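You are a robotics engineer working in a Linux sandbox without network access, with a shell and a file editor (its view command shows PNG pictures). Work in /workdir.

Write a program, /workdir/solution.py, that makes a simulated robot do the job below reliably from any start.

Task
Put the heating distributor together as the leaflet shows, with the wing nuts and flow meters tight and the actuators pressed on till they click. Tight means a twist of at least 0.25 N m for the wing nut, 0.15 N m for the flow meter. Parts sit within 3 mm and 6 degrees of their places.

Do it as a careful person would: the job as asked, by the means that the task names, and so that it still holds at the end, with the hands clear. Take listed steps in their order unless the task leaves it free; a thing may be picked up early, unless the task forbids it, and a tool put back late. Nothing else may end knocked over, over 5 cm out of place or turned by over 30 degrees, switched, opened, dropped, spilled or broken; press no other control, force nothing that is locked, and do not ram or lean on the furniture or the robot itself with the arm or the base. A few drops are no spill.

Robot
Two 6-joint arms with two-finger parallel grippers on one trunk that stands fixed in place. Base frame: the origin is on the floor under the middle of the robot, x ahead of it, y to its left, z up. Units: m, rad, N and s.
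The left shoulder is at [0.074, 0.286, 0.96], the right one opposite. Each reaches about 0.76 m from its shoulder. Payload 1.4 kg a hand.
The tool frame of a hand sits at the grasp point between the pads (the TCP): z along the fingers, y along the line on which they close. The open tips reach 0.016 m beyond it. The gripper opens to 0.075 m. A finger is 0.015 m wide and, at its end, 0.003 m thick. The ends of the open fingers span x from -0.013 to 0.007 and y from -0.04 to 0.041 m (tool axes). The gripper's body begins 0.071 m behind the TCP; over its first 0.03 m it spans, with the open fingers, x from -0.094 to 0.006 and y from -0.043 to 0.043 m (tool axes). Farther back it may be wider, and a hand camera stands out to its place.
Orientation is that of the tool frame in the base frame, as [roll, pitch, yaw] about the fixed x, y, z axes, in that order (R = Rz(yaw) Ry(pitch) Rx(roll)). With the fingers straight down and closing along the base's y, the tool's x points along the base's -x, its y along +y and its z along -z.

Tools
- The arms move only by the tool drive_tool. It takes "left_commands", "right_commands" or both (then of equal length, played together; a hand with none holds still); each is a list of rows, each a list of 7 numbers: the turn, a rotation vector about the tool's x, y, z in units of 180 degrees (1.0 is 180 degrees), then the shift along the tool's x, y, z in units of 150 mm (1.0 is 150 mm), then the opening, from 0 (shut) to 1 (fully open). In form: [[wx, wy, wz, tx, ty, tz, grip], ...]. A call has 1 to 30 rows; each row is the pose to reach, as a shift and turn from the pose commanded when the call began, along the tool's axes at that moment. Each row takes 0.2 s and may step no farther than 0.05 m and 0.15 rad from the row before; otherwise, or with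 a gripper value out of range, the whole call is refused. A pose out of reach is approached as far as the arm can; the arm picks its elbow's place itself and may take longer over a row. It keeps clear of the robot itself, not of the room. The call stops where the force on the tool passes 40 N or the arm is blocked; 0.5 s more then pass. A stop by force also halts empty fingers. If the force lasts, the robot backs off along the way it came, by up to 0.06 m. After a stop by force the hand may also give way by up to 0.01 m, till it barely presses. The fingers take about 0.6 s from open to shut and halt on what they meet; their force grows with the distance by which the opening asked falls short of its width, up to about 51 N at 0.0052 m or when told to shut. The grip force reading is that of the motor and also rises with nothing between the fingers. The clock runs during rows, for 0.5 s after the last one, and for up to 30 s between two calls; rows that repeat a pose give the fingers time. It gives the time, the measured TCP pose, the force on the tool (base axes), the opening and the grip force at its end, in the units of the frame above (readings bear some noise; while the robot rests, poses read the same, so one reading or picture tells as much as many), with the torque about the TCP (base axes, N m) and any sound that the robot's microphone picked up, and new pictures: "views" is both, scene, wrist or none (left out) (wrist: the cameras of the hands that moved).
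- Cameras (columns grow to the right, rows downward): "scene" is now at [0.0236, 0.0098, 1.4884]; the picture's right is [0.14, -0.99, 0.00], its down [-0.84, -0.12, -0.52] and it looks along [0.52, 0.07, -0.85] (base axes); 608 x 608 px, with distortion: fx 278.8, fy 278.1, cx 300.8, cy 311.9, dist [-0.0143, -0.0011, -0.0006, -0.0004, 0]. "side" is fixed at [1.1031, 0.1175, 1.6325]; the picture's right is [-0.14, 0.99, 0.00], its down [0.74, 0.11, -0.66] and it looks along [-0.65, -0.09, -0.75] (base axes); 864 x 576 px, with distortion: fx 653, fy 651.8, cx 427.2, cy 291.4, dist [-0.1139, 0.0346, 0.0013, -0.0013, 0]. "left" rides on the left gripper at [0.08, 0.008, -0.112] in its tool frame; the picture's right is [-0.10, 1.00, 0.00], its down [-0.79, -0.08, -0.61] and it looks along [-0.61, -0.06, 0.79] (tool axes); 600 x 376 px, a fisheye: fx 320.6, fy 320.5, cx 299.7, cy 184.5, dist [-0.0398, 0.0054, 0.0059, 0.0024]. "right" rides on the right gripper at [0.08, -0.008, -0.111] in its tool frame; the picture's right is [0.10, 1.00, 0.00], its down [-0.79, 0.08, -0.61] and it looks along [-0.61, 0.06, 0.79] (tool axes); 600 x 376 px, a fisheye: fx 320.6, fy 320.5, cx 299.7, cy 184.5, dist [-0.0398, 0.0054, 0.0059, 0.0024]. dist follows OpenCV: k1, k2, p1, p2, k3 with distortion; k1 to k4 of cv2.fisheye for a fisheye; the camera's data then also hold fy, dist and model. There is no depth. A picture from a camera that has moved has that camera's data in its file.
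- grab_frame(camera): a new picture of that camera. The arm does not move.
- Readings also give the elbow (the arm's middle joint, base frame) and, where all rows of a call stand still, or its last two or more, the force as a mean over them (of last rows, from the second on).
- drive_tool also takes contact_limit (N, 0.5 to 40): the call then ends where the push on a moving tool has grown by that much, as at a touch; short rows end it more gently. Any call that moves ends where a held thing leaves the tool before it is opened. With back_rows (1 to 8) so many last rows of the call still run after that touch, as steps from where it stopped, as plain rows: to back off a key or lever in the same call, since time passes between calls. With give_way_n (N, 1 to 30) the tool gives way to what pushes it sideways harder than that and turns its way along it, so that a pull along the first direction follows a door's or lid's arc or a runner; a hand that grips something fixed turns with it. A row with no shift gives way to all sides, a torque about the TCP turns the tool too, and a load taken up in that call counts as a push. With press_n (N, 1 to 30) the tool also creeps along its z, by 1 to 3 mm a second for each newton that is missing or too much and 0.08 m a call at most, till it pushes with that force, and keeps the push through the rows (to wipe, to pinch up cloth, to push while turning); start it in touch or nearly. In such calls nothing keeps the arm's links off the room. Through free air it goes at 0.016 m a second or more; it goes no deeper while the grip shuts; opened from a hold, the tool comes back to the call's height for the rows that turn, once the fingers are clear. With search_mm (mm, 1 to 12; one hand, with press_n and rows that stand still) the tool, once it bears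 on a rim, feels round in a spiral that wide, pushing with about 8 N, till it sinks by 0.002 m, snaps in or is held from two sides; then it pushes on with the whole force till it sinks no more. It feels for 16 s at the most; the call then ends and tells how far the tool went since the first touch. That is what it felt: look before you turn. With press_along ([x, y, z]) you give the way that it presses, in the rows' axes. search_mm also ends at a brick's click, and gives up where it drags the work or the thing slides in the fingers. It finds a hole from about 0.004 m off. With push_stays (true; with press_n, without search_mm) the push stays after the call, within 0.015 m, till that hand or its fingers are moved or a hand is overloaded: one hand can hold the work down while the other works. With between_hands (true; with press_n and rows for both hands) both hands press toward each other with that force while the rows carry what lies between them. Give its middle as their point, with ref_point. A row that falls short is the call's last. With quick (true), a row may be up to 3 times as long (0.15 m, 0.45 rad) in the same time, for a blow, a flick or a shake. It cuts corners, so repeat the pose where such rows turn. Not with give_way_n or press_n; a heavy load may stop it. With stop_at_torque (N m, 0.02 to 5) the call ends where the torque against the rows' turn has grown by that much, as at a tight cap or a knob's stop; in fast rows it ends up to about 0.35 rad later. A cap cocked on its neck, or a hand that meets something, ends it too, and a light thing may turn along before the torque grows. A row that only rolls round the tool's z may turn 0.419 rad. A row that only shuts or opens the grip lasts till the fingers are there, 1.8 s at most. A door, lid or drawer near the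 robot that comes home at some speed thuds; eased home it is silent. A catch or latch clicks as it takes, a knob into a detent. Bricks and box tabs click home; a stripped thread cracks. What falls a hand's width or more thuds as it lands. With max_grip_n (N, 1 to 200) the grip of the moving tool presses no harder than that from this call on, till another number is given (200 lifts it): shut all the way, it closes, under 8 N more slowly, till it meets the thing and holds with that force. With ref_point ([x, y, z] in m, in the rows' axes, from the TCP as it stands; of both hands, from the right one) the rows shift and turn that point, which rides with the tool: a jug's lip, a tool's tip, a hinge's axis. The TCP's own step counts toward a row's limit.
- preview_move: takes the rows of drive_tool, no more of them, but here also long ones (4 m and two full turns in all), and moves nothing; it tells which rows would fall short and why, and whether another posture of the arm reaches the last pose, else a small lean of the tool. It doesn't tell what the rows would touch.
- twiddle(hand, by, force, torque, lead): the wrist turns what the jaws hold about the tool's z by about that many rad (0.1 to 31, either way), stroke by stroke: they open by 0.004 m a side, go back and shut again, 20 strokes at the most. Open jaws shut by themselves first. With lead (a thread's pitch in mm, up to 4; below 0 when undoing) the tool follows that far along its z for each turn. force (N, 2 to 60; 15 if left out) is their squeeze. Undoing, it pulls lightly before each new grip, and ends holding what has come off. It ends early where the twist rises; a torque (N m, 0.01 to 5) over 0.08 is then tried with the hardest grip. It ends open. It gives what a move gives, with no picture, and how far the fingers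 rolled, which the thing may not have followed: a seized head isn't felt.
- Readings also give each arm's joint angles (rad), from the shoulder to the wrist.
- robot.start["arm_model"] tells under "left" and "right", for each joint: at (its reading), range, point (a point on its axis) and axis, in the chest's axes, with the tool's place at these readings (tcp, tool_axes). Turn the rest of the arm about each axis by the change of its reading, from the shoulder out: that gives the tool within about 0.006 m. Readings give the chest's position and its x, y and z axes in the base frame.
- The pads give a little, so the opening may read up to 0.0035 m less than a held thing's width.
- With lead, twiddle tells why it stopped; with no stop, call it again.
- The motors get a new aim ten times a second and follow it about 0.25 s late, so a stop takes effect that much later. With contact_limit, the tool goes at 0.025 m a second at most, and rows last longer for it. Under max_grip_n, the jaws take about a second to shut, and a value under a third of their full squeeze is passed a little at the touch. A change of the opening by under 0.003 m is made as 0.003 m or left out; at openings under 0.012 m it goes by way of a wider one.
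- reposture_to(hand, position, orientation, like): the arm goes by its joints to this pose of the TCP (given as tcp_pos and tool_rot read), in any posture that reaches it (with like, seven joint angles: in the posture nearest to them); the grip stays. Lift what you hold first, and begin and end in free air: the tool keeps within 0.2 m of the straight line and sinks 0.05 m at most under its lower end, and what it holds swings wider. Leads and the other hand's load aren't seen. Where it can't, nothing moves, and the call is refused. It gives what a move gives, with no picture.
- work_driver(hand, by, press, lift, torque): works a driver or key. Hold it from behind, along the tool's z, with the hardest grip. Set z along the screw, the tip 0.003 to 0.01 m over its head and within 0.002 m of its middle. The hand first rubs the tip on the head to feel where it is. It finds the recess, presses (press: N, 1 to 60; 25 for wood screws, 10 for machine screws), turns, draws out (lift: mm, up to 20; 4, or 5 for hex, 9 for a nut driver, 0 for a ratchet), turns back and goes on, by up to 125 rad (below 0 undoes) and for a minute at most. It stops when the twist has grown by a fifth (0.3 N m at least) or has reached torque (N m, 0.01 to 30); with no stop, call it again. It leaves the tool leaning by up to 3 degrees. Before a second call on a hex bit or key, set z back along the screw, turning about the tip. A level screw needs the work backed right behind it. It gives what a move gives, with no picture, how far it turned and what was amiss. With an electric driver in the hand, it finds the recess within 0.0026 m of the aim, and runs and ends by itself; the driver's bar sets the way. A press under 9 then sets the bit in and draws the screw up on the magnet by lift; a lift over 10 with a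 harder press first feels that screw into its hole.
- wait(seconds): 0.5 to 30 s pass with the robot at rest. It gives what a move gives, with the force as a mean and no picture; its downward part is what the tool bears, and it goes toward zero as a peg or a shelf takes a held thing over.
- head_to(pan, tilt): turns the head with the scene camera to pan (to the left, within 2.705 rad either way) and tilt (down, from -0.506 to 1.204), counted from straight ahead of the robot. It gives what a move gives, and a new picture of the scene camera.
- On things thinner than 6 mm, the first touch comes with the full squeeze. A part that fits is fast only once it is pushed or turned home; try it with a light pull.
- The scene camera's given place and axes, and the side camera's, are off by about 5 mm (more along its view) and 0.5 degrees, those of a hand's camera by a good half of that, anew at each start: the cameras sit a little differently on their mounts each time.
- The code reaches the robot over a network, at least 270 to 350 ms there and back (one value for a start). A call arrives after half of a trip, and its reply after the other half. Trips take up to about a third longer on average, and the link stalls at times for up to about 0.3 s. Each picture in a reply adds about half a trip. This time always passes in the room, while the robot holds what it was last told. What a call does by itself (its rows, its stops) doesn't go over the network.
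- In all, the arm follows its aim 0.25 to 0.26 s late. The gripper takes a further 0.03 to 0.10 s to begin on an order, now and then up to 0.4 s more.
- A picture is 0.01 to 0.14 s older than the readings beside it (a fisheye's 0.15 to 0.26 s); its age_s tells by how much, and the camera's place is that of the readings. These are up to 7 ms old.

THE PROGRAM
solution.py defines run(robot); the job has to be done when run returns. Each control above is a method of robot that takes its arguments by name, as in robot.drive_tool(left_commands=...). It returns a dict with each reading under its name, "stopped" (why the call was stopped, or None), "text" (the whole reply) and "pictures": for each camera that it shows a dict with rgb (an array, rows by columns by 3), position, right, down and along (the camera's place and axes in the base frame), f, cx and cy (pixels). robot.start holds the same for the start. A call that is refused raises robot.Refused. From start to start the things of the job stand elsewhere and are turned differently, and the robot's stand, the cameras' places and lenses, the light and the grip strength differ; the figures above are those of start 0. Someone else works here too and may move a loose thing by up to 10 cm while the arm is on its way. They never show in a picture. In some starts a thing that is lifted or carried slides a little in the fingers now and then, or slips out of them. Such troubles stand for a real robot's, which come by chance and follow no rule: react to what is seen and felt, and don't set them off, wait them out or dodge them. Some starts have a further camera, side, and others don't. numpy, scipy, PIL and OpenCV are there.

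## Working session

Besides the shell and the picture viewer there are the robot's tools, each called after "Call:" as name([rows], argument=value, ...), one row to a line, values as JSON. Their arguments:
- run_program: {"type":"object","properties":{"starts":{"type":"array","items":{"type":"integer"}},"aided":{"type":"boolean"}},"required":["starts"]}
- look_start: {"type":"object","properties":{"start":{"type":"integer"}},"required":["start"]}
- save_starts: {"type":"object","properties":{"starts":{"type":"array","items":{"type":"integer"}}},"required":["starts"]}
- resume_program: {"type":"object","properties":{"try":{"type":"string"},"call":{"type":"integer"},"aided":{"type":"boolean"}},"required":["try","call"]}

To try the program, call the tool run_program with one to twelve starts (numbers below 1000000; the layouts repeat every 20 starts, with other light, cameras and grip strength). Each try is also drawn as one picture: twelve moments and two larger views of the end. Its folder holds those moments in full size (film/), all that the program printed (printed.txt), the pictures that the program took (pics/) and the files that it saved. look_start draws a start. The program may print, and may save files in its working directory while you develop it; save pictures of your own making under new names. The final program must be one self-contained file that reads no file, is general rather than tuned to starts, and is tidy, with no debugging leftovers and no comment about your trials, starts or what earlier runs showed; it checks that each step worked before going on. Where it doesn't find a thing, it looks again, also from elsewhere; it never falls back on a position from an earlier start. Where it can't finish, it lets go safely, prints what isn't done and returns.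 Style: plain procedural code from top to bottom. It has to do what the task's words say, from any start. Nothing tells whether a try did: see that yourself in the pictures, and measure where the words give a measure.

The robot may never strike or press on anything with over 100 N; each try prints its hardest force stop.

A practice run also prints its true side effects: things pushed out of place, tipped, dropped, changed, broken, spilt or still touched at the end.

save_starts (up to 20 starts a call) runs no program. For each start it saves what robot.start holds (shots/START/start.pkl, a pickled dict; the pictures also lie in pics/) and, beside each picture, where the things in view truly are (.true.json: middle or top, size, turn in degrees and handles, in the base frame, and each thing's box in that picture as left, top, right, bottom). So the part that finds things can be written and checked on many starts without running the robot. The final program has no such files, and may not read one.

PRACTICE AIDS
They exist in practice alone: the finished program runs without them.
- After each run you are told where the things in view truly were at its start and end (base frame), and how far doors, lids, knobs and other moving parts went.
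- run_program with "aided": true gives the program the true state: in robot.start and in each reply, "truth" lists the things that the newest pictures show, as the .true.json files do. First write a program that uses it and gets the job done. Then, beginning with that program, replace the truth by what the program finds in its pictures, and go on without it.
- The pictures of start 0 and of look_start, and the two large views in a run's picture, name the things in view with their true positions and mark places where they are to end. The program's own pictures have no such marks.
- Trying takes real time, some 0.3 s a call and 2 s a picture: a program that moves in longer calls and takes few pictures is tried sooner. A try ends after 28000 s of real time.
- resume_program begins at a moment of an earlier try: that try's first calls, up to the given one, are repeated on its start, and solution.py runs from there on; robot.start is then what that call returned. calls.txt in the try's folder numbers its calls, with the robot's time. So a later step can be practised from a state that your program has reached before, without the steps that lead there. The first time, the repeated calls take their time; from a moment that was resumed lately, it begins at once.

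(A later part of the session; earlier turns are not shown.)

Call:
run_program(starts=[501,502,504,507,508,510,511,512,514,515,516,519], aided=true)

```text
start 501: the program ran to its end; ended at 2844 s after 1051 calls; force stops 0; side effects: none; picture: runs/053_start501/film.png
truly, at the start (base frame, m): distributor stand middle [0.506, 0.002, 0.793], turned 98.0 degrees; red flow bar middle [0.44, 0.266, 0.788], turned 13.0 degrees; blue return bar middle [0.42, 0.352, 0.788], turned 13.0 degrees; clamp strap middle [0.341, 0.109, 0.747], turned 8.0 degrees; clamp strap middle [0.313, -0.132, 0.747], turned 168.0 degrees; wing nut middle [0.306, -0.266, 0.748], turned 21.0 degrees; wing nut middle [0.351, -0.002, 0.748], turned -17.0 degrees; flow meter middle [0.519, -0.41, 0.753], turned 127.0 degrees; valve actuator middle [0.53, -0.237, 0.76], turned -68.0 degrees; flow meter middle [0.489, -0.342, 0.753], turned 81.0 degrees; valve actuator middle [0.313, -0.335, 0.76], turned 135.0 degrees; flow meter middle [0.361, -0.425, 0.753], turned 47.0 degrees; valve actuator middle [0.68, -0.329, 0.76], turned 3.0 degrees; thumb screw middle [0.35, -0.545, 0.762], turned -90.0 degrees; thumb screw middle [0.35, -0.587, 0.762], turned -90.0 degrees; thumb screw middle [0.35, -0.629, 0.762], turned -90.0 degrees
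truly, at the end (base frame, m): distributor stand middle [0.507, 0.002, 0.793], turned 98.0 degrees; red flow bar middle [0.454, -0.022, 0.804], turned 97.0 degrees; blue return bar middle [0.563, -0.007, 0.804], turned 98.0 degrees; clamp strap middle [0.521, -0.101, 0.822], turned -83.0 degrees; clamp strap middle [0.493, 0.105, 0.822], turned -82.0 degrees; wing nut middle [0.521, -0.102, 0.841], turned -62.0 degrees; wing nut middle [0.492, 0.106, 0.841], turned -7.0 degrees; flow meter middle [0.446, 0.045, 0.857], turned 145.0 degrees; valve actuator middle [0.561, 0.01, 0.851], turned -41.0 degrees; flow meter middle [0.459, -0.054, 0.857], turned -124.0 degrees; valve actuator middle [0.568, -0.04, 0.85], turned -169.0 degrees; flow meter middle [0.452, -0.005, 0.857], turned -161.0 degrees; valve actuator middle [0.554, 0.059, 0.851], turned 91.0 degrees; thumb screw middle [0.35, -0.545, 0.762], turned -90.0 degrees; thumb screw middle [0.35, -0.587, 0.762], turned -90.0 degrees; thumb screw middle [0.35, -0.629, 0.762], turned -90.0 degrees

start 502: the program ran to its end; ended at 6659 s after 2291 calls; force stops 0; side effects: hm drive0 on the floor; picture: runs/053_start502/film.png
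truly, at the start (base frame, m): distributor stand middle [0.55, 0.205, 0.793], turned 98.0 degrees; red flow bar middle [0.502, 0.423, 0.788], turned -10.0 degrees; blue return bar middle [0.517, 0.51, 0.788], turned -10.0 degrees; clamp strap middle [0.361, 0.241, 0.747], turned -161.0 degrees; clamp strap middle [0.405, 0.064, 0.747], turned 1.0 degrees; wing nut middle [0.626, -0.022, 0.748], turned -179.0 degrees; wing nut middle [0.553, -0.285, 0.748], turned 41.0 degrees; flow meter middle [0.359, 0.001, 0.753], turned 20.0 degrees; valve actuator middle [0.409, -0.22, 0.76], turned 15.0 degrees; flow meter middle [0.364, -0.258, 0.753], turned -100.0 degrees; valve actuator middle [0.571, -0.113, 0.76], turned 25.0 degrees; flow meter middle [0.325, -0.071, 0.753], turned 171.0 degrees; valve actuator middle [0.684, -0.138, 0.76], turned 60.0 degrees; meter holder middle [0.495, -0.13, 0.751], turned -90.0 degrees; thumb screw middle [0.4, -0.395, 0.762], turned -90.0 degrees; thumb screw middle [0.4, -0.437, 0.762], turned -90.0 degrees
truly, at the end (base frame, m): distributor stand middle [0.55, 0.204, 0.793], turned 98.0 degrees; red flow bar middle [0.498, 0.179, 0.804], turned 98.0 degrees; blue return bar middle [0.607, 0.195, 0.804], turned 98.0 degrees; clamp strap middle [0.536, 0.308, 0.822], turned -82.0 degrees; clamp strap middle [0.565, 0.1, 0.822], turned 98.0 degrees; wing nut middle [0.565, 0.1, 0.841], turned -59.0 degrees; wing nut middle [0.535, 0.308, 0.841], turned 85.0 degrees; flow meter middle [0.489, 0.245, 0.857], turned 65.0 degrees; valve actuator middle [0.958, -0.176, 0.02], turned -65.0 degrees; flow meter middle [0.503, 0.146, 0.857], turned -136.0 degrees; valve actuator middle [0.612, 0.163, 0.85], turned 146.0 degrees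; flow meter middle [0.496, 0.196, 0.857], turned 87.0 degrees; valve actuator middle [0.605, 0.212, 0.85], turned 118.0 degrees; thumb screw middle [0.4, -0.521, 0.762], turned -90.0 degrees; thumb screw middle [0.4, -0.479, 0.762], turned -90.0 degrees; thumb screw middle [0.4, -0.437, 0.762], turned -90.0 degrees
Stopped: the actuator is nowhere to be seen
Not done: 1 of 3 actuator parts

start 504: the program ran to its end; ended at 2972 s after 1110 calls; force stops 0; side effects: none; picture: runs/053_start504/film.png
truly, at the start (base frame, m): distributor stand middle [0.562, 0.156, 0.793], turned 180.0 degrees; red flow bar middle [0.469, 0.441, 0.788], turned 11.0 degrees; blue return bar middle [0.453, 0.528, 0.788], turned 11.0 degrees; clamp strap middle [0.367, 0.215, 0.747], turned -174.0 degrees; clamp strap middle [0.419, -0.094, 0.747], turned 170.0 degrees; wing nut middle [0.42, -0.227, 0.748], turned -80.0 degrees; wing nut middle [0.363, -0.238, 0.748], turned 113.0 degrees; flow meter middle [0.349, 0.096, 0.753], turned 5.0 degrees; valve actuator middle [0.477, -0.306, 0.76], turned -104.0 degrees; flow meter middle [0.676, 0.017, 0.753], turned 114.0 degrees; valve actuator middle [0.634, -0.177, 0.76], turned -22.0 degrees; flow meter middle [0.662, -0.031, 0.753], turned 9.0 degrees; valve actuator middle [0.575, -0.022, 0.76], turned 178.0 degrees; thumb screw middle [0.4, -0.437, 0.762], turned -90.0 degrees; thumb screw middle [0.4, -0.479, 0.762], turned -90.0 degrees; thumb screw middle [0.4, -0.395, 0.762], turned -90.0 degrees
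truly, at the end (base frame, m): distributor stand middle [0.562, 0.156, 0.793], turned 180.0 degrees; red flow bar middle [0.578, 0.101, 0.804], turned 179.0 degrees; blue return bar middle [0.579, 0.211, 0.804], turned 180.0 degrees; clamp strap middle [0.457, 0.157, 0.822], turned 180.0 degrees; clamp strap middle [0.666, 0.155, 0.822], turned -180.0 degrees; wing nut middle [0.667, 0.156, 0.841], turned -80.0 degrees; wing nut middle [0.457, 0.157, 0.841], turned 35.0 degrees; flow meter middle [0.611, 0.101, 0.857], turned -150.0 degrees; valve actuator middle [0.612, 0.211, 0.851], turned 113.0 degrees; flow meter middle [0.561, 0.101, 0.857], turned -147.0 degrees; valve actuator middle [0.512, 0.211, 0.851], turned -46.0 degrees; flow meter middle [0.511, 0.102, 0.857], turned -146.0 degrees; valve actuator middle [0.562, 0.211, 0.851], turned 97.0 degrees; thumb screw middle [0.4, -0.521, 0.762], turned -90.0 degrees; thumb screw middle [0.4, -0.479, 0.762], turned -90.0 degrees; thumb screw middle [0.4, -0.437, 0.762], turned -90.0 degrees

start 507: the program ran to its end; ended at 4092 s after 1628 calls; force stops 0; side effects: none; picture: runs/053_start507/film.png
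truly, at the start (base frame, m): distributor stand middle [0.617, 0.106, 0.793], turned -79.0 degrees; red flow bar middle [0.49, 0.389, 0.788], turned 3.0 degrees; blue return bar middle [0.485, 0.477, 0.788], turned 3.0 degrees; clamp strap middle [0.556, 0.287, 0.747], turned 92.0 degrees; clamp strap middle [0.414, -0.037, 0.747], turned 12.0 degrees; wing nut middle [0.797, -0.209, 0.748], turned 119.0 degrees; wing nut middle [0.431, -0.312, 0.748], turned -150.0 degrees; flow meter middle [0.617, -0.105, 0.753], turned 97.0 degrees; valve actuator middle [0.674, -0.346, 0.76], turned -77.0 degrees; flow meter middle [0.512, -0.124, 0.753], turned -130.0 degrees; valve actuator middle [0.703, -0.117, 0.76], turned 72.0 degrees; flow meter middle [0.418, 0.063, 0.753], turned 117.0 degrees; valve actuator middle [0.44, -0.228, 0.76], turned -48.0 degrees; meter holder middle [0.594, -0.187, 0.751], turned -72.0 degrees; thumb screw middle [0.45, -0.445, 0.762], turned -90.0 degrees; bar rest middle [0.505, 0.434, 0.76], turned 3.0 degrees
truly, at the end (base frame, m): distributor stand middle [0.617, 0.106, 0.793], turned -80.0 degrees; red flow bar middle [0.668, 0.133, 0.804], turned -80.0 degrees; blue return bar middle [0.56, 0.113, 0.804], turned -80.0 degrees; clamp strap middle [0.597, 0.209, 0.822], turned 100.0 degrees; clamp strap middle [0.636, 0.003, 0.822], turned -80.0 degrees; wing nut middle [0.636, 0.003, 0.841], turned -62.0 degrees; wing nut middle [0.598, 0.21, 0.841], turned 124.0 degrees; flow meter middle [0.662, 0.165, 0.857], turned -135.0 degrees; valve actuator middle [0.554, 0.145, 0.851], turned 112.0 degrees; flow meter middle [0.68, 0.067, 0.857], turned 164.0 degrees; valve actuator middle [0.563, 0.096, 0.851], turned 117.0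 degrees; flow meter middle [0.671, 0.116, 0.857], turned 179.0 degrees; valve actuator middle [0.572, 0.047, 0.85], turned 97.0 degrees; thumb screw middle [0.463, -0.56, 0.762], turned -106.0 degrees; thumb screw middle [0.474, -0.52, 0.762], turned -106.0 degrees; blanking plug middle [0.45, -0.627, 0.748], turned -90.0 degrees

start 508: the program ran to its end; ended at 3338 s after 1377 calls; force stops 0; side effects: none; picture: runs/053_start508/film.png
truly, at the start (base frame, m): distributor stand middle [0.572, -0.01, 0.793], turned -95.0 degrees; red flow bar middle [0.57, 0.285, 0.788], turned 14.0 degrees; blue return bar middle [0.549, 0.37, 0.788], turned 14.0 degrees; clamp strap middle [0.541, 0.173, 0.747], turned -86.0 degrees; clamp strap middle [0.43, -0.085, 0.747], turned 0.0 degrees; wing nut middle [0.394, -0.352, 0.748], turned 126.0 degrees; wing nut middle [0.367, -0.006, 0.748], turned 122.0 degrees; flow meter middle [0.562, -0.401, 0.753], turned -119.0 degrees; valve actuator middle [0.665, -0.236, 0.76], turned -104.0 degrees; flow meter middle [0.383, -0.131, 0.753], turned -126.0 degrees; valve actuator middle [0.797, -0.354, 0.76], turned 70.0 degrees; flow meter middle [0.728, -0.141, 0.753], turned -43.0 degrees; valve actuator middle [0.449, -0.261, 0.76], turned -169.0 degrees; thumb screw middle [0.45, -0.545, 0.762], turned -90.0 degrees; thumb screw middle [0.45, -0.587, 0.762], turned -90.0 degrees; thumb screw middle [0.45, -0.629, 0.762], turned -90.0 degrees
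truly, at the end (base frame, m): distributor stand middle [0.572, -0.01, 0.793], turned -95.0 degrees; red flow bar middle [0.629, 0.002, 0.804], turned -95.0 degrees; blue return bar middle [0.519, 0.011, 0.804], turned -95.0 degrees; clamp strap middle [0.582, 0.094, 0.822], turned -95.0 degrees; clamp strap middle [0.563, -0.114, 0.822], turned -96.0 degrees; wing nut middle [0.562, -0.115, 0.841], turned 115.0 degrees; wing nut middle [0.582, 0.094, 0.841], turned -30.0 degrees; flow meter middle [0.627, -0.015, 0.857], turned -146.0 degrees; valve actuator middle [0.517, -0.006, 0.85], turned -95.0 degrees; flow meter middle [0.632, 0.035, 0.857], turned 160.0 degrees; valve actuator middle [0.513, -0.055, 0.85], turned -2.0 degrees; flow meter middle [0.622, -0.065, 0.857], turned 141.0 degrees; valve actuator middle [0.522, 0.044, 0.85], turned 72.0 degrees; thumb screw middle [0.45, -0.545, 0.762], turned -90.0 degrees; thumb screw middle [0.45, -0.587, 0.762], turned -90.0 degrees; thumb screw middle [0.45, -0.629, 0.762], turned -90.0 degrees

start 510: the program ran to its end; ended at 3201 s after 1236 calls; force stops 0; side effects: none; picture: runs/053_start510/film.png
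truly, at the start (base frame, m): distributor stand middle [0.493, 0.242, 0.793], turned -89.0 degrees; red flow bar middle [0.419, 0.445, 0.788], turned 0.0 degrees; blue return bar middle [0.474, 0.616, 0.778], turned -2.0 degrees; clamp strap middle [0.32, 0.276, 0.747], turned -12.0 degrees; clamp strap middle [0.343, 0.082, 0.747], turned 179.0 degrees; wing nut middle [0.712, -0.099, 0.748], turned -152.0 degrees; wing nut middle [0.346, -0.205, 0.748], turned -72.0 degrees; flow meter middle [0.362, 0.276, 0.753], turned -34.0 degrees; valve actuator middle [0.631, 0.148, 0.76], turned -92.0 degrees; flow meter middle [0.612, -0.048, 0.753], turned 61.0 degrees; valve actuator middle [0.578, 0.026, 0.76], turned -89.0 degrees; flow meter middle [0.342, -0.035, 0.753], turned -168.0 degrees; valve actuator middle [0.54, -0.192, 0.76], turned 41.0 degrees; thumb screw middle [0.35, -0.429, 0.762], turned -90.0 degrees; thumb screw middle [0.35, -0.471, 0.762], turned -90.0 degrees; thumb screw middle [0.35, -0.387, 0.762], turned -90.0 degrees
truly, at the end (base frame, m): distributor stand middle [0.492, 0.242, 0.793], turned -89.0 degrees; red flow bar middle [0.547, 0.26, 0.804], turned -89.0 degrees; blue return bar middle [0.437, 0.258, 0.804], turned -89.0 degrees; clamp strap middle [0.491, 0.347, 0.822], turned -89.0 degrees; clamp strap middle [0.493, 0.137, 0.822], turned -89.0 degrees; wing nut middle [0.494, 0.137, 0.841], turned 54.0 degrees; wing nut middle [0.491, 0.347, 0.841], turned 124.0 degrees; flow meter middle [0.547, 0.293, 0.857], turned -85.0 degrees; valve actuator middle [0.436, 0.291, 0.85], turned -93.0 degrees; flow meter middle [0.548, 0.243, 0.857], turned 5.0 degrees; valve actuator middle [0.437, 0.241, 0.85], turned -63.0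 degrees; flow meter middle [0.548, 0.193, 0.857], turned -110.0 degrees; valve actuator middle [0.438, 0.191, 0.851], turned -110.0 degrees; thumb screw middle [0.35, -0.471, 0.762], turned -90.0 degrees; blanking plug middle [0.35, -0.527, 0.748], turned -90.0 degrees; thumb screw middle [0.35, -0.429, 0.762], turned -90.0 degrees

start 511: the program ran to its end; ended at 3459 s after 1420 calls; force stops 0; side effects: none; picture: runs/053_start511/film.png
truly, at the start (base frame, m): distributor stand middle [0.591, 0.165, 0.793], turned 98.0 degrees; red flow bar middle [0.523, 0.441, 0.788], turned 0.0 degrees; blue return bar middle [0.523, 0.529, 0.788], turned 0.0 degrees; clamp strap middle [0.408, 0.267, 0.747], turned 6.0 degrees; clamp strap middle [0.43, 0.065, 0.747], turned 0.0 degrees; wing nut middle [0.491, -0.06, 0.748], turned -88.0 degrees; wing nut middle [0.395, -0.008, 0.748], turned 88.0 degrees; flow meter middle [0.386, 0.146, 0.753], turned 165.0 degrees; valve actuator middle [0.663, -0.223, 0.76], turned 5.0 degrees; flow meter middle [0.39, -0.09, 0.753], turned -83.0 degrees; valve actuator middle [0.539, -0.278, 0.76], turned 104.0 degrees; flow meter middle [0.468, -0.036, 0.753], turned 3.0 degrees; valve actuator middle [0.447, -0.215, 0.76], turned -172.0 degrees; thumb screw middle [0.45, -0.437, 0.762], turned -90.0 degrees; thumb screw middle [0.45, -0.479, 0.762], turned -90.0 degrees; thumb screw middle [0.45, -0.395, 0.762], turned -90.0 degrees
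truly, at the end (base frame, m): distributor stand middle [0.591, 0.165, 0.793], turned 98.0 degrees; red flow bar middle [0.54, 0.139, 0.804], turned 98.0 degrees; blue return bar middle [0.648, 0.156, 0.804], turned 99.0 degrees; clamp strap middle [0.576, 0.268, 0.822], turned 99.0 degrees; clamp strap middle [0.607, 0.06, 0.822], turned 99.0 degrees; wing nut middle [0.607, 0.061, 0.841], turned 31.0 degrees; wing nut middle [0.576, 0.268, 0.841], turned 62.0 degrees; flow meter middle [0.545, 0.106, 0.857], turned 86.0 degrees; valve actuator middle [0.638, 0.222, 0.85], turned 123.0 degrees; flow meter middle [0.537, 0.156, 0.857], turned 172.0 degrees; valve actuator middle [0.646, 0.173, 0.85], turned 155.0 degrees; flow meter middle [0.53, 0.205, 0.857], turned -2.0 degrees; valve actuator middle [0.653, 0.123, 0.85], turned -17.0 degrees; thumb screw middle [0.45, -0.521, 0.762], turned -90.0 degrees; thumb screw middle [0.45, -0.479, 0.762], turned -90.0 degrees; thumb screw middle [0.45, -0.437, 0.762], turned -90.0 degrees

start 512: the program ran to its end; ended at 3228 s after 1255 calls; force stops 0; side effects: none; picture: runs/053_start512/film.png
truly, at the start (base frame, m): distributor stand middle [0.494, 0.139, 0.793], turned 1.0 degrees; red flow bar middle [0.466, 0.466, 0.788], turned 0.0 degrees; blue return bar middle [0.528, 0.618, 0.76], turned -130.0 degrees; clamp strap middle [0.505, 0.273, 0.747], turned -95.0 degrees; clamp strap middle [0.504, 0.387, 0.747], turned -103.0 degrees; wing nut middle [0.308, 0.261, 0.748], turned -114.0 degrees; wing nut middle [0.326, -0.094, 0.748], turned 8.0 degrees; flow meter middle [0.342, -0.187, 0.753], turned 140.0 degrees; valve actuator middle [0.547, -0.066, 0.76], turned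 -106.0 degrees; flow meter middle [0.529, -0.236, 0.753], turned -13.0 degrees; valve actuator middle [0.302, 0.147, 0.76], turned -28.0 degrees; flow meter middle [0.515, -0.133, 0.753], turned 105.0 degrees; valve actuator middle [0.634, -0.1, 0.76], turned -75.0 degrees; meter holder middle [0.445, -0.08, 0.751], turned -90.0 degrees; thumb screw middle [0.35, -0.345, 0.762], turned -90.0 degrees; bar rest middle [0.483, 0.51, 0.76], turned 0.0 degrees
truly, at the end (base frame, m): distributor stand middle [0.494, 0.139, 0.793], turned 1.0 degrees; red flow bar middle [0.476, 0.193, 0.804], turned 1.0 degrees; blue return bar middle [0.478, 0.084, 0.804], turned 1.0 degrees; clamp strap middle [0.389, 0.138, 0.822], turned -179.0 degrees; clamp strap middle [0.599, 0.141, 0.822], turned -179.0 degrees; wing nut middle [0.389, 0.137, 0.841], turned 167.0 degrees; wing nut middle [0.599, 0.141, 0.841], turned 80.0 degrees; flow meter middle [0.443, 0.193, 0.857], turned 93.0 degrees; valve actuator middle [0.545, 0.085, 0.851], turned -80.0 degrees; flow meter middle [0.543, 0.194, 0.857], turned 103.0 degrees; valve actuator middle [0.445, 0.083, 0.851], turned -105.0 degrees; flow meter middle [0.493, 0.194, 0.857], turned 80.0 degrees; valve actuator middle [0.495, 0.084, 0.851], turned 165.0 degrees; thumb screw middle [0.35, -0.471, 0.762], turned -90.0 degrees; cable entry plate middle [0.325, -0.655, 0.753], turned -90.0 degrees; blanking plug middle [0.35, -0.527, 0.748], turned -90.0 degrees

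start 514: the program ran to its end; ended at 2913 s after 1124 calls; force stops 0; side effects: none; picture: runs/053_start514/film.png
truly, at the start (base frame, m): distributor stand middle [0.519, 0.189, 0.793], turned -87.0 degrees; red flow bar middle [0.461, 0.383, 0.788], turned 0.0 degrees; blue return bar middle [0.461, 0.553, 0.778], turned 177.0 degrees; clamp strap middle [0.286, -0.012, 0.747], turned 1.0 degrees; clamp strap middle [0.328, 0.061, 0.747], turned 1.0 degrees; wing nut middle [0.338, -0.245, 0.748], turned -126.0 degrees; wing nut middle [0.313, -0.159, 0.748], turned 3.0 degrees; flow meter middle [0.414, -0.014, 0.753], turned 95.0 degrees; valve actuator middle [0.537, -0.105, 0.76], turned -22.0 degrees; flow meter middle [0.513, -0.025, 0.753], turned 43.0 degrees; valve actuator middle [0.665, -0.075, 0.76], turned 74.0 degrees; flow meter middle [0.587, -0.251, 0.753], turned -59.0 degrees; valve actuator middle [0.513, -0.19, 0.76], turned 108.0 degrees; thumb screw middle [0.35, -0.479, 0.762], turned -90.0 degrees; thumb screw middle [0.35, -0.437, 0.762], turned -90.0 degrees; thumb screw middle [0.35, -0.521, 0.762], turned -90.0 degrees
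truly, at the end (base frame, m): distributor stand middle [0.519, 0.189, 0.793], turned -87.0 degrees; red flow bar middle [0.572, 0.208, 0.804], turned -87.0 degrees; blue return bar middle [0.463, 0.202, 0.804], turned -87.0 degrees; clamp strap middle [0.525, 0.084, 0.822], turned 93.0 degrees; clamp strap middle [0.513, 0.293, 0.822], turned 93.0 degrees; wing nut middle [0.513, 0.294, 0.841], turned -105.0 degrees; wing nut middle [0.524, 0.084, 0.841], turned 74.0 degrees; flow meter middle [0.576, 0.141, 0.857], turned 60.0 degrees; valve actuator middle [0.464, 0.185, 0.85], turned 96.0 degrees; flow meter middle [0.573, 0.191, 0.857], turned -173.0 degrees; valve actuator middle [0.467, 0.135, 0.85], turned -143.0 degrees; flow meter middle [0.571, 0.241, 0.857], turned -150.0 degrees; valve actuator middle [0.461, 0.235, 0.851], turned 130.0 degrees; thumb screw middle [0.35, -0.521, 0.762], turned -90.0 degrees; thumb screw middle [0.35, -0.479, 0.762], turned -90.0 degrees; thumb screw middle [0.35, -0.437, 0.762], turned -90.0 degrees

start 515: the program ran to its end; ended at 3319 s after 1349 calls; force stops 0; side effects: none; picture: runs/053_start515/film.png
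truly, at the start (base frame, m): distributor stand middle [0.594, 0.155, 0.793], turned -107.0 degrees; red flow bar middle [0.508, 0.393, 0.788], turned -13.0 degrees; blue return bar middle [0.609, 0.513, 0.765], turned 16.0 degrees; clamp strap middle [0.397, 0.23, 0.747], turned 6.0 degrees; clamp strap middle [0.43, 0.015, 0.747], turned 0.0 degrees; wing nut middle [0.378, 0.047, 0.748], turned 76.0 degrees; wing nut middle [0.38, -0.202, 0.748], turned 153.0 degrees; flow meter middle [0.536, -0.059, 0.753], turned 58.0 degrees; valve actuator middle [0.443, -0.179, 0.76], turned 80.0 degrees; flow meter middle [0.493, -0.307, 0.753], turned 30.0 degrees; valve actuator middle [0.403, -0.303, 0.76], turned 18.0 degrees; flow meter middle [0.383, -0.061, 0.753], turned 62.0 degrees; valve actuator middle [0.691, -0.183, 0.76], turned 130.0 degrees; meter holder middle [0.524, -0.175, 0.751], turned -97.0 degrees; bar rest middle [0.535, 0.432, 0.76], turned -13.0 degrees; thumb screw middle [0.45, -0.445, 0.762], turned -90.0 degrees
truly, at the end (base frame, m): distributor stand middle [0.594, 0.155, 0.793], turned -107.0 degrees; red flow bar middle [0.651, 0.154, 0.804], turned -107.0 degrees; blue return bar middle [0.546, 0.187, 0.804], turned -107.0 degrees; clamp strap middle [0.562, 0.054, 0.822], turned 72.0 degrees; clamp strap middle [0.625, 0.254, 0.822], turned 73.0 degrees; wing nut middle [0.625, 0.255, 0.841], turned -90.0 degrees; wing nut middle [0.563, 0.054, 0.841], turned 65.0 degrees; flow meter middle [0.631, 0.09, 0.857], turned 172.0 degrees; valve actuator middle [0.541, 0.171, 0.85], turned -115.0 degrees; flow meter middle [0.646, 0.138, 0.857], turned 151.0 degrees; valve actuator middle [0.556, 0.219, 0.85], turned -122.0 degrees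; flow meter middle [0.661, 0.185, 0.857], turned -170.0 degrees; valve actuator middle [0.526, 0.123, 0.85], turned -125.0 degrees; thumb screw middle [0.45, -0.529, 0.762], turned -90.0 degrees; thumb screw middle [0.45, -0.571, 0.762], turned -90.0 degrees; thumb screw middle [0.45, -0.487, 0.762], turned -90.0 degrees

start 516: the program ran to its end; ended at 4374 s after 1654 calls; force stops 0; side effects: none; picture: runs/053_start516/film.png
truly, at the start (base frame, m): distributor stand middle [0.64, 0.13, 0.793], turned 84.0 degrees; red flow bar middle [0.526, 0.398, 0.788], turned -17.0 degrees; blue return bar middle [0.552, 0.482, 0.788], turned -17.0 degrees; clamp strap middle [0.401, 0.18, 0.747], turned 1.0 degrees; clamp strap middle [0.455, 0.037, 0.747], turned 3.0 degrees; wing nut middle [0.434, -0.194, 0.748], turned -4.0 degrees; wing nut middle [0.761, -0.217, 0.748], turned -93.0 degrees; flow meter middle [0.493, -0.326, 0.753], turned 137.0 degrees; valve actuator middle [0.433, -0.121, 0.76], turned 30.0 degrees; flow meter middle [0.51, 0.081, 0.753], turned 138.0 degrees; valve actuator middle [0.619, -0.206, 0.76], turned -84.0 degrees; flow meter middle [0.402, -0.265, 0.753], turned 161.0 degrees; valve actuator middle [0.437, -0.349, 0.76], turned -178.0 degrees; thumb screw middle [0.45, -0.445, 0.762], turned -90.0 degrees; thumb screw middle [0.45, -0.487, 0.762], turned -90.0 degrees; thumb screw middle [0.45, -0.529, 0.762], turned -90.0 degrees
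truly, at the end (base frame, m): distributor stand middle [0.64, 0.13, 0.793], turned 84.0 degrees; red flow bar middle [0.584, 0.12, 0.804], turned 84.0 degrees; blue return bar middle [0.696, 0.142, 0.804], turned -96.0 degrees; clamp strap middle [0.628, 0.027, 0.822], turned -96.0 degrees; clamp strap middle [0.649, 0.235, 0.822], turned 84.0 degrees; wing nut middle [0.65, 0.235, 0.841], turned -85.0 degrees; wing nut middle [0.629, 0.026, 0.841], turned 68.0 degrees; flow meter middle [0.591, 0.186, 0.857], turned 111.0 degrees; valve actuator middle [0.694, 0.126, 0.85], turned 68.0 degrees; flow meter middle [0.58, 0.087, 0.857], turned 5.0 degrees; valve actuator middle [0.699, 0.175, 0.851], turned 106.0 degrees; flow meter middle [0.585, 0.137, 0.857], turned -127.0 degrees; valve actuator middle [0.689, 0.076, 0.85], turned 178.0 degrees; thumb screw middle [0.45, -0.529, 0.762], turned -90.0 degrees; thumb screw middle [0.45, -0.571, 0.762], turned -90.0 degrees; thumb screw middle [0.45, -0.487, 0.762], turned -90.0 degrees

start 519: the program ran to its end; ended at 895 s after 332 calls; force stops 2, the hardest at 40 N; side effects: none; picture: runs/053_start519/film.png
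truly, at the start (base frame, m): distributor stand middle [0.59, 0.11, 0.793], turned -90.0 degrees; red flow bar middle [0.557, 0.362, 0.788], turned 0.0 degrees; blue return bar middle [0.525, 0.486, 0.782], turned 160.0 degrees; clamp strap middle [0.443, 0.194, 0.747], turned 17.0 degrees; clamp strap middle [0.395, -0.012, 0.747], turned 6.0 degrees; wing nut middle [0.394, -0.131, 0.748], turned 179.0 degrees; wing nut middle [0.433, -0.264, 0.748], turned 108.0 degrees; flow meter middle [0.686, -0.113, 0.753], turned 7.0 degrees; valve actuator middle [0.758, -0.243, 0.76], turned 119.0 degrees; flow meter middle [0.457, -0.102, 0.753], turned 110.0 degrees; valve actuator middle [0.416, -0.193, 0.76], turned -151.0 degrees; flow meter middle [0.725, 0.049, 0.753], turned -121.0 degrees; valve actuator middle [0.539, -0.36, 0.76], turned -8.0 degrees; meter holder middle [0.545, -0.18, 0.751], turned -90.0 degrees; thumb screw middle [0.45, -0.445, 0.762], turned -90.0 degrees; thumb screw middle [0.45, -0.487, 0.762], turned -90.0 degrees
truly, at the end (base frame, m): distributor stand middle [0.59, 0.11, 0.793], turned -90.0 degrees; red flow bar middle [0.557, 0.362, 0.788], turned 0.0 degrees; blue return bar middle [0.525, 0.486, 0.782], turned 160.0 degrees; clamp strap middle [0.429, -0.334, 0.747], turned -150.0 degrees; clamp strap middle [0.395, -0.012, 0.747], turned 6.0 degrees; wing nut middle [0.394, -0.131, 0.748], turned 179.0 degrees; wing nut middle [0.433, -0.264, 0.748], turned 108.0 degrees; flow meter middle [0.432, 0.137, 0.753], turned -59.0 degrees; valve actuator middle [0.688, -0.27, 0.76], turned -151.0 degrees; flow meter middle [0.457, -0.102, 0.753], turned 110.0 degrees; valve actuator middle [0.416, -0.193, 0.76], turned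 -151.0 degrees; flow meter middle [0.739, 0.055, 0.753], turned -48.0 degrees; valve actuator middle [0.539, -0.36, 0.76], turned -8.0 degrees; thumb screw middle [0.45, -0.529, 0.762], turned -90.0 degrees; thumb screw middle [0.45, -0.571, 0.762], turned -90.0 degrees; thumb screw middle [0.45, -0.487, 0.762], turned -90.0 degrees
Stopped: the meter does not lie as expected
Not done: 1 of 1 red bar parts
Not done: 1 of 1 blue bar parts
Not done: 2 of 2 strap parts
Not done: 2 of 2 nut parts
Not done: 3 of 3 meter parts
Not done: 3 of 3 actuator parts
```

```bash
cd /workdir; for s in 501 502 504 507 508 510 511 512 514 515 516 519; do echo "== $s"; grep -E "SETBACK|>>|drag|rake " runs/053_start$s/log.txt | grep -v "heard: snap" | cut -c1-150 | head -28; done
```

```text
== 501
[373 t980] SETBACK the nut is not where it was 
== 502
[176 t415]    >> drive_tool {} stopped in row 6 (left hand): the held thing left the tool; the commanded pose is now the measured one | 
[177 t418] SETBACK the strap slipped from the fingers 
[266 t593]    >> drive_tool {} stopped in row 5 (right hand): the held thing left the tool; the commanded pose is now the measured one | 
[267 t597] SETBACK the nut slipped from the fingers 
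[303 t686] SETBACK the left arm does not get to its goal 
[332 t735] SETBACK the fingers missed the nut 
[429 t922]    >> drive_tool {} stopped in row 6 (left hand): the held thing left the tool; the commanded pose is now the measured one | 
[560 t1317]    >> drive_tool {} stopped in row 5 (right hand): the held thing left the tool; the commanded pose is now the measured one | 
[561 t1321] SETBACK the nut slipped from the fingers 
[584 t1371]    >> drive_tool {} stopped in row 6 (right hand): the held thing left the tool; the commanded pose is now the measured one | 
[585 t1374] SETBACK the nut slipped from the fingers 
[635 t1487]    >> drive_tool {} stopped in row 9 (left hand): the held thing left the tool; the commanded pose is now the measured one | 
[668 t1575]    >> drive_tool {} stopped in row 6 (left hand): the held thing left the tool; the commanded pose is now the measured one | 
[691 t1642]    >> drive_tool {} stopped in row 7 (left hand): the held thing left the tool; the commanded pose is now the measured one | 
[710 t1707]    >> drive_tool {'max_grip_n': 45} stopped in row 2 (left hand): the held thing left the tool; the commanded pose is now the measured one
[1158 t2828]    >> drive_tool {} stopped in row 7 (right hand): the held thing left the tool; the commanded pose is now the measured one | heard: thud
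[1159 t2833] SETBACK the actuator slipped from the fingers 
[1209 t2963] SETBACK the left arm does not get to its goal 
[1271 t3074] SETBACK the actuator is not where it was 
[1352 t3377] SETBACK the actuator is nowhere to be seen 
[1407 t3507] SETBACK the actuator does not click 
[1495 t3804] SETBACK the actuator is nowhere to be seen 
[1548 t4009] SETBACK the actuator is not where it was 
[1628 t4299] SETBACK the actuator is nowhere to be seen 
[1704 t4576] SETBACK the actuator is nowhere to be seen 
[1773 t4817] SETBACK the actuator is nowhere to be seen 
[1848 t5087] SETBACK the actuator is nowhere to be seen 
[1911 t5312] SETBACK the fingers missed the actuator 
== 504
[97 t275] SETBACK the fingers missed the meter 
== 507
[98 t312] SETBACK the strap is not where it was 
[134 t396] rake nut [-50.1 -33.1  -0. ] [-1.3 -0.6 -0.3] mm [-0.2  0.3 -0.2] deg
[378 t938] SETBACK the right arm does not get to its goal 
[386 t951] SETBACK the right arm does not get to its goal 
[428 t1036] SETBACK the fingers missed the nut 
[519 t1272]    >> drive_tool {'max_grip_n': 16} stopped in row 1 (left hand): the held thing left the tool; the commanded pose is now the measured one
[544 t1362]    >> drive_tool {'max_grip_n': 16} stopped in row 1 (left hand): the held thing left the tool; the commanded pose is now the measured one
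[579 t1475] drag nut right 48/58 3 [-60.   0.   0.]
[591 t1515] dragged ([0.713, -0.232, 0.748], -162.0, 90)
[598 t1533] SETBACK the nut is not where it was 
[669 t1698] SETBACK the nut does not lie as expected 
[681 t1720]    >> drive_tool {} stopped in row 5 (right hand): the held thing left the tool; the commanded pose is now the measured one | 
[682 t1722] SETBACK the nut slipped from the fingers 
[825 t2043] SETBACK the nut is not where it was 
[834 t2067] SETBACK the nut does not lie as expected 
[1430 t3627] SETBACK the actuator is not where it was 
[1505 t3806] SETBACK the actuator does not lie as expected 
== 508
[97 t278] rake actuator [-89.7   6.9  -0. ] [-1.8  0.9 -0.2] mm [ 0.2  0.4 -0. ] deg
[369 t844]    >> drive_tool {} stopped in row 6 (right hand): the held thing left the tool; the commanded pose is now the measured one | 
[370 t848] SETBACK the nut slipped from the fingers 
[487 t1211]    >> drive_tool {} stopped in row 6 (right hand): the held thing left the tool; the commanded pose is now the measured one | 
[589 t1479]    >> drive_tool {} stopped in row 10 (left hand): the held thing left the tool; the commanded pose is now the measured one | 
[614 t1553]    >> drive_tool {} stopped in row 7 (left hand): the held thing left the tool; the commanded pose is now the measured one | 
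[623 t1575]    >> drive_tool {} stopped in row 8 (left hand): the held thing left the tool; the commanded pose is now the measured one | 
[633 t1604]    >> drive_tool {} stopped in row 7 (left hand): the held thing left the tool; the commanded pose is now the measured one | 
[640 t1623]    >> drive_tool {} stopped in row 7 (left hand): the held thing left the tool; the commanded pose is now the measured one | 
[647 t1646]    >> drive_tool {} stopped in row 7 (left hand): the held thing left the tool; the commanded pose is now the measured one | 
[655 t1669]    >> drive_tool {} stopped in row 7 (left hand): the held thing left the tool; the commanded pose is now the measured one | 
[663 t1692]    >> drive_tool {} stopped in row 8 (left hand): the held thing left the tool; the commanded pose is now the measured one | 
[1018 t2513]    >> drive_tool {} stopped in row 7 (right hand): the held thing left the tool; the commanded pose is now the measured one | 
[1019 t2516] SETBACK the meter slipped from the fingers 
[1159 t2875]    >> drive_tool {} stopped in row 12 (left hand): the held thing left the tool; the commanded pose is now the measured one | heard: thud
[1160 t2881] SETBACK the actuator slipped from the fingers 
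[1287 t3159] SETBACK the right arm does not get to its goal 
[1301 t3184] SETBACK the right arm does not get to its goal 
== 510
[99 t282] SETBACK the left arm cannot go straight to its goal 
[1154 t2996] SETBACK the actuator is not where it was 
== 511
[468 t1180]    >> drive_tool {} stopped in row 9 (left hand): the held thing left the tool; the commanded pose is now the measured one | 
[482 t1228]    >> drive_tool {} stopped in row 8 (left hand): the held thing left the tool; the commanded pose is now the measured one | 
[560 t1520]    >> drive_tool {} stopped in row 9 (left hand): the held thing left the tool; the commanded pose is now the measured one | 
[578 t1572]    >> drive_tool {'max_grip_n': 45} stopped in row 1 (left hand): the held thing left the tool; the commanded pose is now the measured one
[593 t1610] SETBACK the meter is not where it was 
[989 t2366] SETBACK the meter does not go into its seat 
[1270 t3118]    >> drive_tool {'quick': True} stopped in row 4 (left hand): the arm was blocked; the commanded pose is now the measured one | stops so
[1334 t3265]    >> drive_tool {'quick': True} stopped in row 4 (left hand): the arm was blocked; the commanded pose is now the measured one | stops so
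== 512
[288 t666]    >> drive_tool {'max_grip_n': 7} stopped in row 1 (left hand): the held thing left the tool; the commanded pose is now the measured one |
[289 t668] SETBACK the nut slipped from the fingers 
[411 t1102] SETBACK the nut is not where it was 
[488 t1273]    >> drive_tool {} stopped in row 6 (left hand): the held thing left the tool; the commanded pose is now the measured one | 
[502 t1322]    >> drive_tool {} stopped in row 11 (left hand): the held thing left the tool; the commanded pose is now the measured one | 
[509 t1344]    >> drive_tool {} stopped in row 15 (left hand): the held thing left the tool; the commanded pose is now the measured one | 
[516 t1367]    >> drive_tool {} stopped in row 13 (left hand): the held thing left the tool; the commanded pose is now the measured one | 
[523 t1389]    >> drive_tool {} stopped in row 8 (left hand): the held thing left the tool; the commanded pose is now the measured one | 
[530 t1411]    >> drive_tool {} stopped in row 9 (left hand): the held thing left the tool; the commanded pose is now the measured one | 
[537 t1434]    >> drive_tool {} stopped in row 7 (left hand): the held thing left the tool; the commanded pose is now the measured one | 
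[544 t1457]    >> drive_tool {} stopped in row 8 (left hand): the held thing left the tool; the commanded pose is now the measured one | 
[551 t1478]    >> drive_tool {} stopped in row 7 (left hand): the held thing left the tool; the commanded pose is now the measured one | 
[558 t1501]    >> drive_tool {} stopped in row 7 (left hand): the held thing left the tool; the commanded pose is now the measured one | 
[566 t1525]    >> drive_tool {} stopped in row 6 (left hand): the held thing left the tool; the commanded pose is now the measured one | 
[926 t2512]    >> drive_tool {} stopped in row 10 (left hand): the held thing left the tool; the commanded pose is now the measured one | heard: thud
[927 t2518] SETBACK the actuator slipped from the fingers 
[983 t2653] SETBACK the right arm does not get to its goal 
[1102 t2883] SETBACK the right arm does not get to its goal 
[1155 t3010] SETBACK the right arm does not get to its goal 
[1165 t3031] SETBACK the right arm does not get to its goal 
[1168 t3039] SETBACK the actuator does not lie as expected 
== 514
[91 t268] SETBACK the actuator is not where it was 
[786 t2106]    >> drive_tool {} stopped in row 16 (right hand): the held thing left the tool; the commanded pose is now the measured one | heard: thud
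[787 t2113] SETBACK the meter slipped from the fingers 
== 515
[336 t745]    >> drive_tool {} stopped in row 6 (left hand): the held thing left the tool; the commanded pose is now the measured one | 
[337 t749] SETBACK the nut slipped from the fingers 
[430 t1010]    >> drive_tool {} stopped in row 10 (left hand): the held thing left the tool; the commanded pose is now the measured one | 
[437 t1032]    >> drive_tool {} stopped in row 6 (left hand): the held thing left the tool; the commanded pose is now the measured one | 
[504 t1216]    >> drive_tool {} stopped in row 5 (left hand): the held thing left the tool; the commanded pose is now the measured one | 
[505 t1220] SETBACK the nut slipped from the fingers 
[532 t1276]    >> drive_tool {} stopped in row 5 (right hand): the held thing left the tool; the commanded pose is now the measured one | 
[533 t1279] SETBACK the nut slipped from the fingers 
[678 t1660]    >> drive_tool {'max_grip_n': 16} stopped in row 1 (left hand): the held thing left the tool; the commanded pose is now the measured one
[701 t1739]    >> drive_tool {} stopped in row 11 (left hand): the held thing left the tool; the commanded pose is now the measured one | 
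[707 t1758]    >> drive_tool {} stopped in row 10 (left hand): the held thing left the tool; the commanded pose is now the measured one | 
[717 t1787]    >> drive_tool {} stopped in row 11 (left hand): the held thing left the tool; the commanded pose is now the measured one | 
[725 t1810]    >> drive_tool {} stopped in row 11 (left hand): the held thing left the tool; the commanded pose is now the measured one | 
[733 t1833]    >> drive_tool {} stopped in row 10 (left hand): the held thing left the tool; the commanded pose is now the measured one | 
== 516
[90 t312] SETBACK the strap is not where it was 
[159 t582] SETBACK the fingers missed the strap 
[170 t626] SETBACK the strap is not where it was 
[197 t700] rake nut [-82.5 -36.1  -0. ] [-0.8  1.  -0.1] mm [0.3 0.1 0.1] deg
[239 t820] SETBACK the nut is not where it was 
[333 t1063]    >> drive_tool {} stopped in row 9 (left hand): the held thing left the tool; the commanded pose is now the measured one | 
[334 t1066] SETBACK the blue bar slipped from the fingers 
[539 t1553]    >> drive_tool {} stopped in row 6 (right hand): the held thing left the tool; the commanded pose is now the measured one | 
[540 t1558] SETBACK the nut slipped from the fingers 
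[553 t1601] SETBACK the nut does not lie as expected 
[663 t1859]    >> drive_tool {'max_grip_n': 16} stopped in row 1 (left hand): the held thing left the tool; the commanded pose is now the measured one
[692 t1947] SETBACK the left arm does not get to its goal 
[700 t1965]    >> drive_tool {} stopped in row 9 (left hand): the held thing left the tool; the commanded pose is now the measured one | 
[725 t2032]    >> drive_tool {} stopped in row 10 (left hand): the held thing left the tool; the commanded pose is now the measured one | 
[732 t2054]    >> drive_tool {} stopped in row 11 (left hand): the held thing left the tool; the commanded pose is now the measured one | 
[738 t2072]    >> drive_tool {} stopped in row 15 (left hand): the held thing left the tool; the commanded pose is now the measured one | 
[747 t2100]    >> drive_tool {} stopped in row 9 (left hand): the held thing left the tool; the commanded pose is now the measured one | 
[755 t2123]    >> drive_tool {} stopped in row 6 (left hand): the held thing left the tool; the commanded pose is now the measured one | 
[762 t2144]    >> drive_tool {} stopped in row 6 (left hand): the held thing left the tool; the commanded pose is now the measured one | 
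[798 t2229]    >> drive_tool {} stopped in row 6 (right hand): the held thing left the tool; the commanded pose is now the measured one | 
[799 t2233] SETBACK the nut slipped from the fingers 
[861 t2366] SETBACK the left arm does not get to its goal 
[871 t2388] SETBACK the left arm does not get to its goal 
[887 t2429]    >> drive_tool {'max_grip_n': 16} stopped in row 2 (left hand): the held thing left the tool; the commanded pose is now the measured one
[894 t2444] SETBACK the left arm does not get to its goal 
[924 t2536]    >> drive_tool {'max_grip_n': 16} stopped in row 1 (right hand): the held thing left the tool; the commanded pose is now the measured on
[1020 t2831]    >> drive_tool {} stopped in row 11 (right hand): the held thing left the tool; the commanded pose is now the measured one | 
[1484 t3985]    >> drive_tool {'quick': True} stopped in row 4 (left hand): the arm was blocked; the commanded pose is now the measured one | stops so
== 519
[63 t198] SETBACK the strap is not where it was 
[87 t265] SETBACK the right arm does not get to its goal 
[120 t352] rake actuator [-87.6 -20.8  -0. ] [-2.2 -0.   0.5] mm [ 0.   0.5 -0. ] deg
[164 t469] drag meter left 48/58 3 [ 0.  48.8  0. ]
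[175 t498] dragged ([0.728, 0.05, 0.753], 130.0, 90)
[180 t514] drag meter left 48/58 3 [ 0.  33.9  0. ]
[188 t533] dragged ([0.73, 0.051, 0.753], 123.0, 90)
[202 t564] SETBACK the fingers missed the meter 
[215 t590] SETBACK the fingers missed the meter 
[231 t623] SETBACK the fingers missed the meter 
[236 t636] drag meter left 54/62 3 [-13.4  13.4   0. ]
[245 t666] dragged ([0.737, 0.055, 0.753], 129.0, 90)
[248 t676] drag meter left 54/83 3 [ 0.  30.7  0. ]
[256 t696] dragged ([0.741, 0.051, 0.753], 126.0, 90)
[260 t708] drag meter left 48/58 3 [-18.8  10.9   0. ]
[267 t722]    >> drive_tool {} stopped in row 7 (left hand): the force on the tool passed its limit at 40 N (the readings are from after the stop); th
[269 t728] dragged ([0.739, 0.054, 0.753], 128.0, 90)
[272 t736] drag meter left 42/46 3 [-5.6 20.8  0. ]
[279 t754] SETBACK the left arm cannot go straight to its goal 
[280 t757] drag meter left 54/62 3 [-18.3  10.6   0. ]
[288 t775] dragged ([0.74, 0.053, 0.753], 128.0, 90)
[291 t784] drag meter left 42/46 3 [ 0.  31.5  0. ]
[302 t809] SETBACK the left arm does not get to its goal 
[304 t813] drag meter left 54/62 3 [-18.4  10.6   0. ]
[313 t840]    >> drive_tool {} stopped in row 7 (left hand): the force on the tool passed its limit at 40 N (the readings are from after the stop); th
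[315 t846] dragged ([0.739, 0.055, 0.753], -48.0, 90)
[318 t856] drag meter left 60/89 3 [ 0.  34.3  0. ]
[328 t879] SETBACK the meter does not lie as expected 
```

```bash
cd /workdir && for x in "502 303" "502 1209" "507 378" "507 386" "508 1287" "508 1301" "512 983" "512 1102" "512 1155" "516 692" "516 861" "519 87"; do set -- $x; echo "== $x"; awk -v c=$2 '{n=substr($1,2)+0; if(n>=c-22 && n<=c) print}' runs/053_start$1/log.txt | grep -v -E "^\[[0-9]+ t[0-9]+\] (stand|load|bar) " | tail -4 | cut -c1-210; done
```

```text
== 502 303
[298 t673] locate nut 0.92 0.61 111 2 [ 5.5 -1.4  1. ] mm [-0.  -0.8 18.1] deg
[298 t673] plan nut left 2  0.041 [-0. 13. 16.]  50/88 -> 39/4 [0.3675 0.1756 0.744 ] 10.3
[300 t680] track nut 0.71 0.68 78 shown 1.00 2 [ 0.1  0.4 -0.8] mm [ 0.2 -0.6 -1.6] deg
[303 t686] SETBACK the left arm does not get to its goal 
== 502 1209
[1194 t2938] plan actuator left 1  0.04 [ 0.  5. 39.]  40/78 -> 40/78 [0.6113 0.1605 0.8263] 6.2
[1196 t2942] track actuator 0.88 0.75 129 shown 1.00 1 [-2.7  0.3 -1.1] mm [-0.2 -0.2 -2.8] deg
[1204 t2954] track actuator 0.87 0.76 126 shown 1.00 1 [-2.   0.8 -1.2] mm [ 0.  -0.1  2.1] deg
[1209 t2963] SETBACK the left arm does not get to its goal 
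== 507 378
[373 t922] plan nut right 2  0.041 [-0. 10. 18.]  25/63 -> 36/4 [ 0.3956 -0.0575  0.744 ] 12.7
[375 t930] track nut 0.78 0.70 87 shown 1.00 0 [ 2.2 -0.2  0.8] mm [-0.1 -0.  -0.8] deg
[378 t938] SETBACK the right arm does not get to its goal 
[378 t938] plan nut right 2  0.041 [-0. 10. 18.]  25/63 -> 36/4 [ 0.3956 -0.0575  0.744 ] 15.7
== 507 386
[378 t938] plan nut right 2  0.041 [-0. 10. 18.]  25/63 -> 36/4 [ 0.3956 -0.0575  0.744 ] 15.7
[380 t940] track nut 0.73 0.72 83 shown 1.00 0 [-0.1 -0.7  0.2] mm [-0.  -0.   0.1] deg
[383 t945] track nut 0.68 0.71 76 shown 1.00 0 [-0.3 -0.4  0.1] mm [-0.1 -0.1  0. ] deg
[386 t951] SETBACK the right arm does not get to its goal 
== 508 1287
[1277 t3138] plan actuator right 2 rough 0.052 [-7.  6. 26.]  46/84 -> 46/84 [ 0.5031 -0.2373  0.7601] 15.3
[1279 t3145] track actuator 0.92 0.86 119 shown 1.00 0 [-0.3  1.4 -1. ] mm [-0.3  0.1  1.3] deg
[1282 t3150] track actuator 0.85 0.70 114 shown 1.00 0 [ 0.7 -0.1  1. ] mm [ 0.  -0.1  0.6] deg
[1287 t3159] SETBACK the right arm does not get to its goal 
== 508 1301
[1289 t3163] plan actuator right 2 rough 0.057 [-7.  6. 27.]  46/84 -> 46/84 [ 0.5127 -0.2469  0.7601] 16.9
[1291 t3167] track actuator 0.87 0.80 116 shown 1.00 0 [-1.4  0.2 -0.1] mm [-0.1  0.1 -0.3] deg
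[1295 t3173] track actuator 0.82 0.71 112 shown 1.00 0 [-1.1  0.3 -0.1] mm [-0.1 -0.1 -0.2] deg
[1301 t3184] SETBACK the right arm does not get to its goal 
== 512 983
[976 t2631] checkpoint actuator1
[976 t2631] plan actuator right 2  0.04 [ 0.  6. 28.]  35/73 -> 35/73 [ 0.34   -0.2463  0.7601] 13.6
[980 t2647] track actuator 0.89 0.62 115 shown 1.00 0 [ 2.5 -2.9 -0.5] mm [-0.3  0.   0.7] deg
[983 t2653] SETBACK the right arm does not get to its goal 
== 512 1102
[1094 t2871]   lower 4 5.3 [-6.4, -4.1, 8.3]
[1095 t2871] PECK actuator 1 [0.9 0.3] [-0.4 -1.4] False -2.7 ('true', array([-0. , -1.2, 37. ]), (-154.0, 5))
[1097 t2874] hover [3.1 3.2 6.8] mm [ 0.4 -0.1 -0.2] deg ([0.544, 0.083, 0.861], -154.0, 5)
[1102 t2883] SETBACK the right arm does not get to its goal 
== 512 1155
[1148 t2985] checkpoint actuator2
[1148 t2985] plan actuator right 3 rough 0.053 [ 7.  6. 26.]  44/82 -> 44/82 [ 0.6027 -0.1131  0.7601] 19.9
[1152 t3004] track actuator 0.85 0.77 97 shown 1.00 0 [-2.4 -1.3 -1.2] mm [-0.1  0.  -0.5] deg
[1155 t3010] SETBACK the right arm does not get to its goal 
== 516 692
[678 t1906] STROKE nut 720.0 28 0.0168 0.0163 twist 0.12 stiff 0 az -74.4 astray [ 5.1 -0.2 -0.2] 
[685 t1928] STROKE nut 900.0 14 0.0161 0.0154 twist 0.09 stiff 0 az -5.200000000000003 astray [ 0.8  1.9 -4.2] 
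[686 t1932] STROKE nut 900.0 28 0.0161 0.0154 twist 0.09 stiff 0 az -74.8 astray [ 1.   0.1 -3. ] 
[692 t1947] SETBACK the left arm does not get to its goal 
== 516 861
[848 t2332] STROKE nut 0.0 22 0.0163 0.0154 twist 0.12 stiff 0 az -74.9 astray [0.4 1.3 0. ] 
[854 t2349] STROKE nut 180.0 11 0.0408 0.041 twist 0.1 stiff 0 az -19.599999999999994 astray [-0.1  0.6  0.3] 
[855 t2352] STROKE nut 180.0 22 0.0408 0.0408 twist 0.09 stiff 0 az -74.7 astray [-1.2  2.1 -0.6] 
[861 t2366] SETBACK the left arm does not get to its goal 
== 519 87
[80 t249] rim [1.  2.3 0. ] 0.75
[83 t258] rim [-1. -1.  0.] 0.64
[83 t258] track actuator 0.70 -0.01 19 shown 0.19 0 [1. 2. 0.] mm [-0.  -0.  -0.1] deg
[87 t265] SETBACK the right arm does not get to its goal 
```

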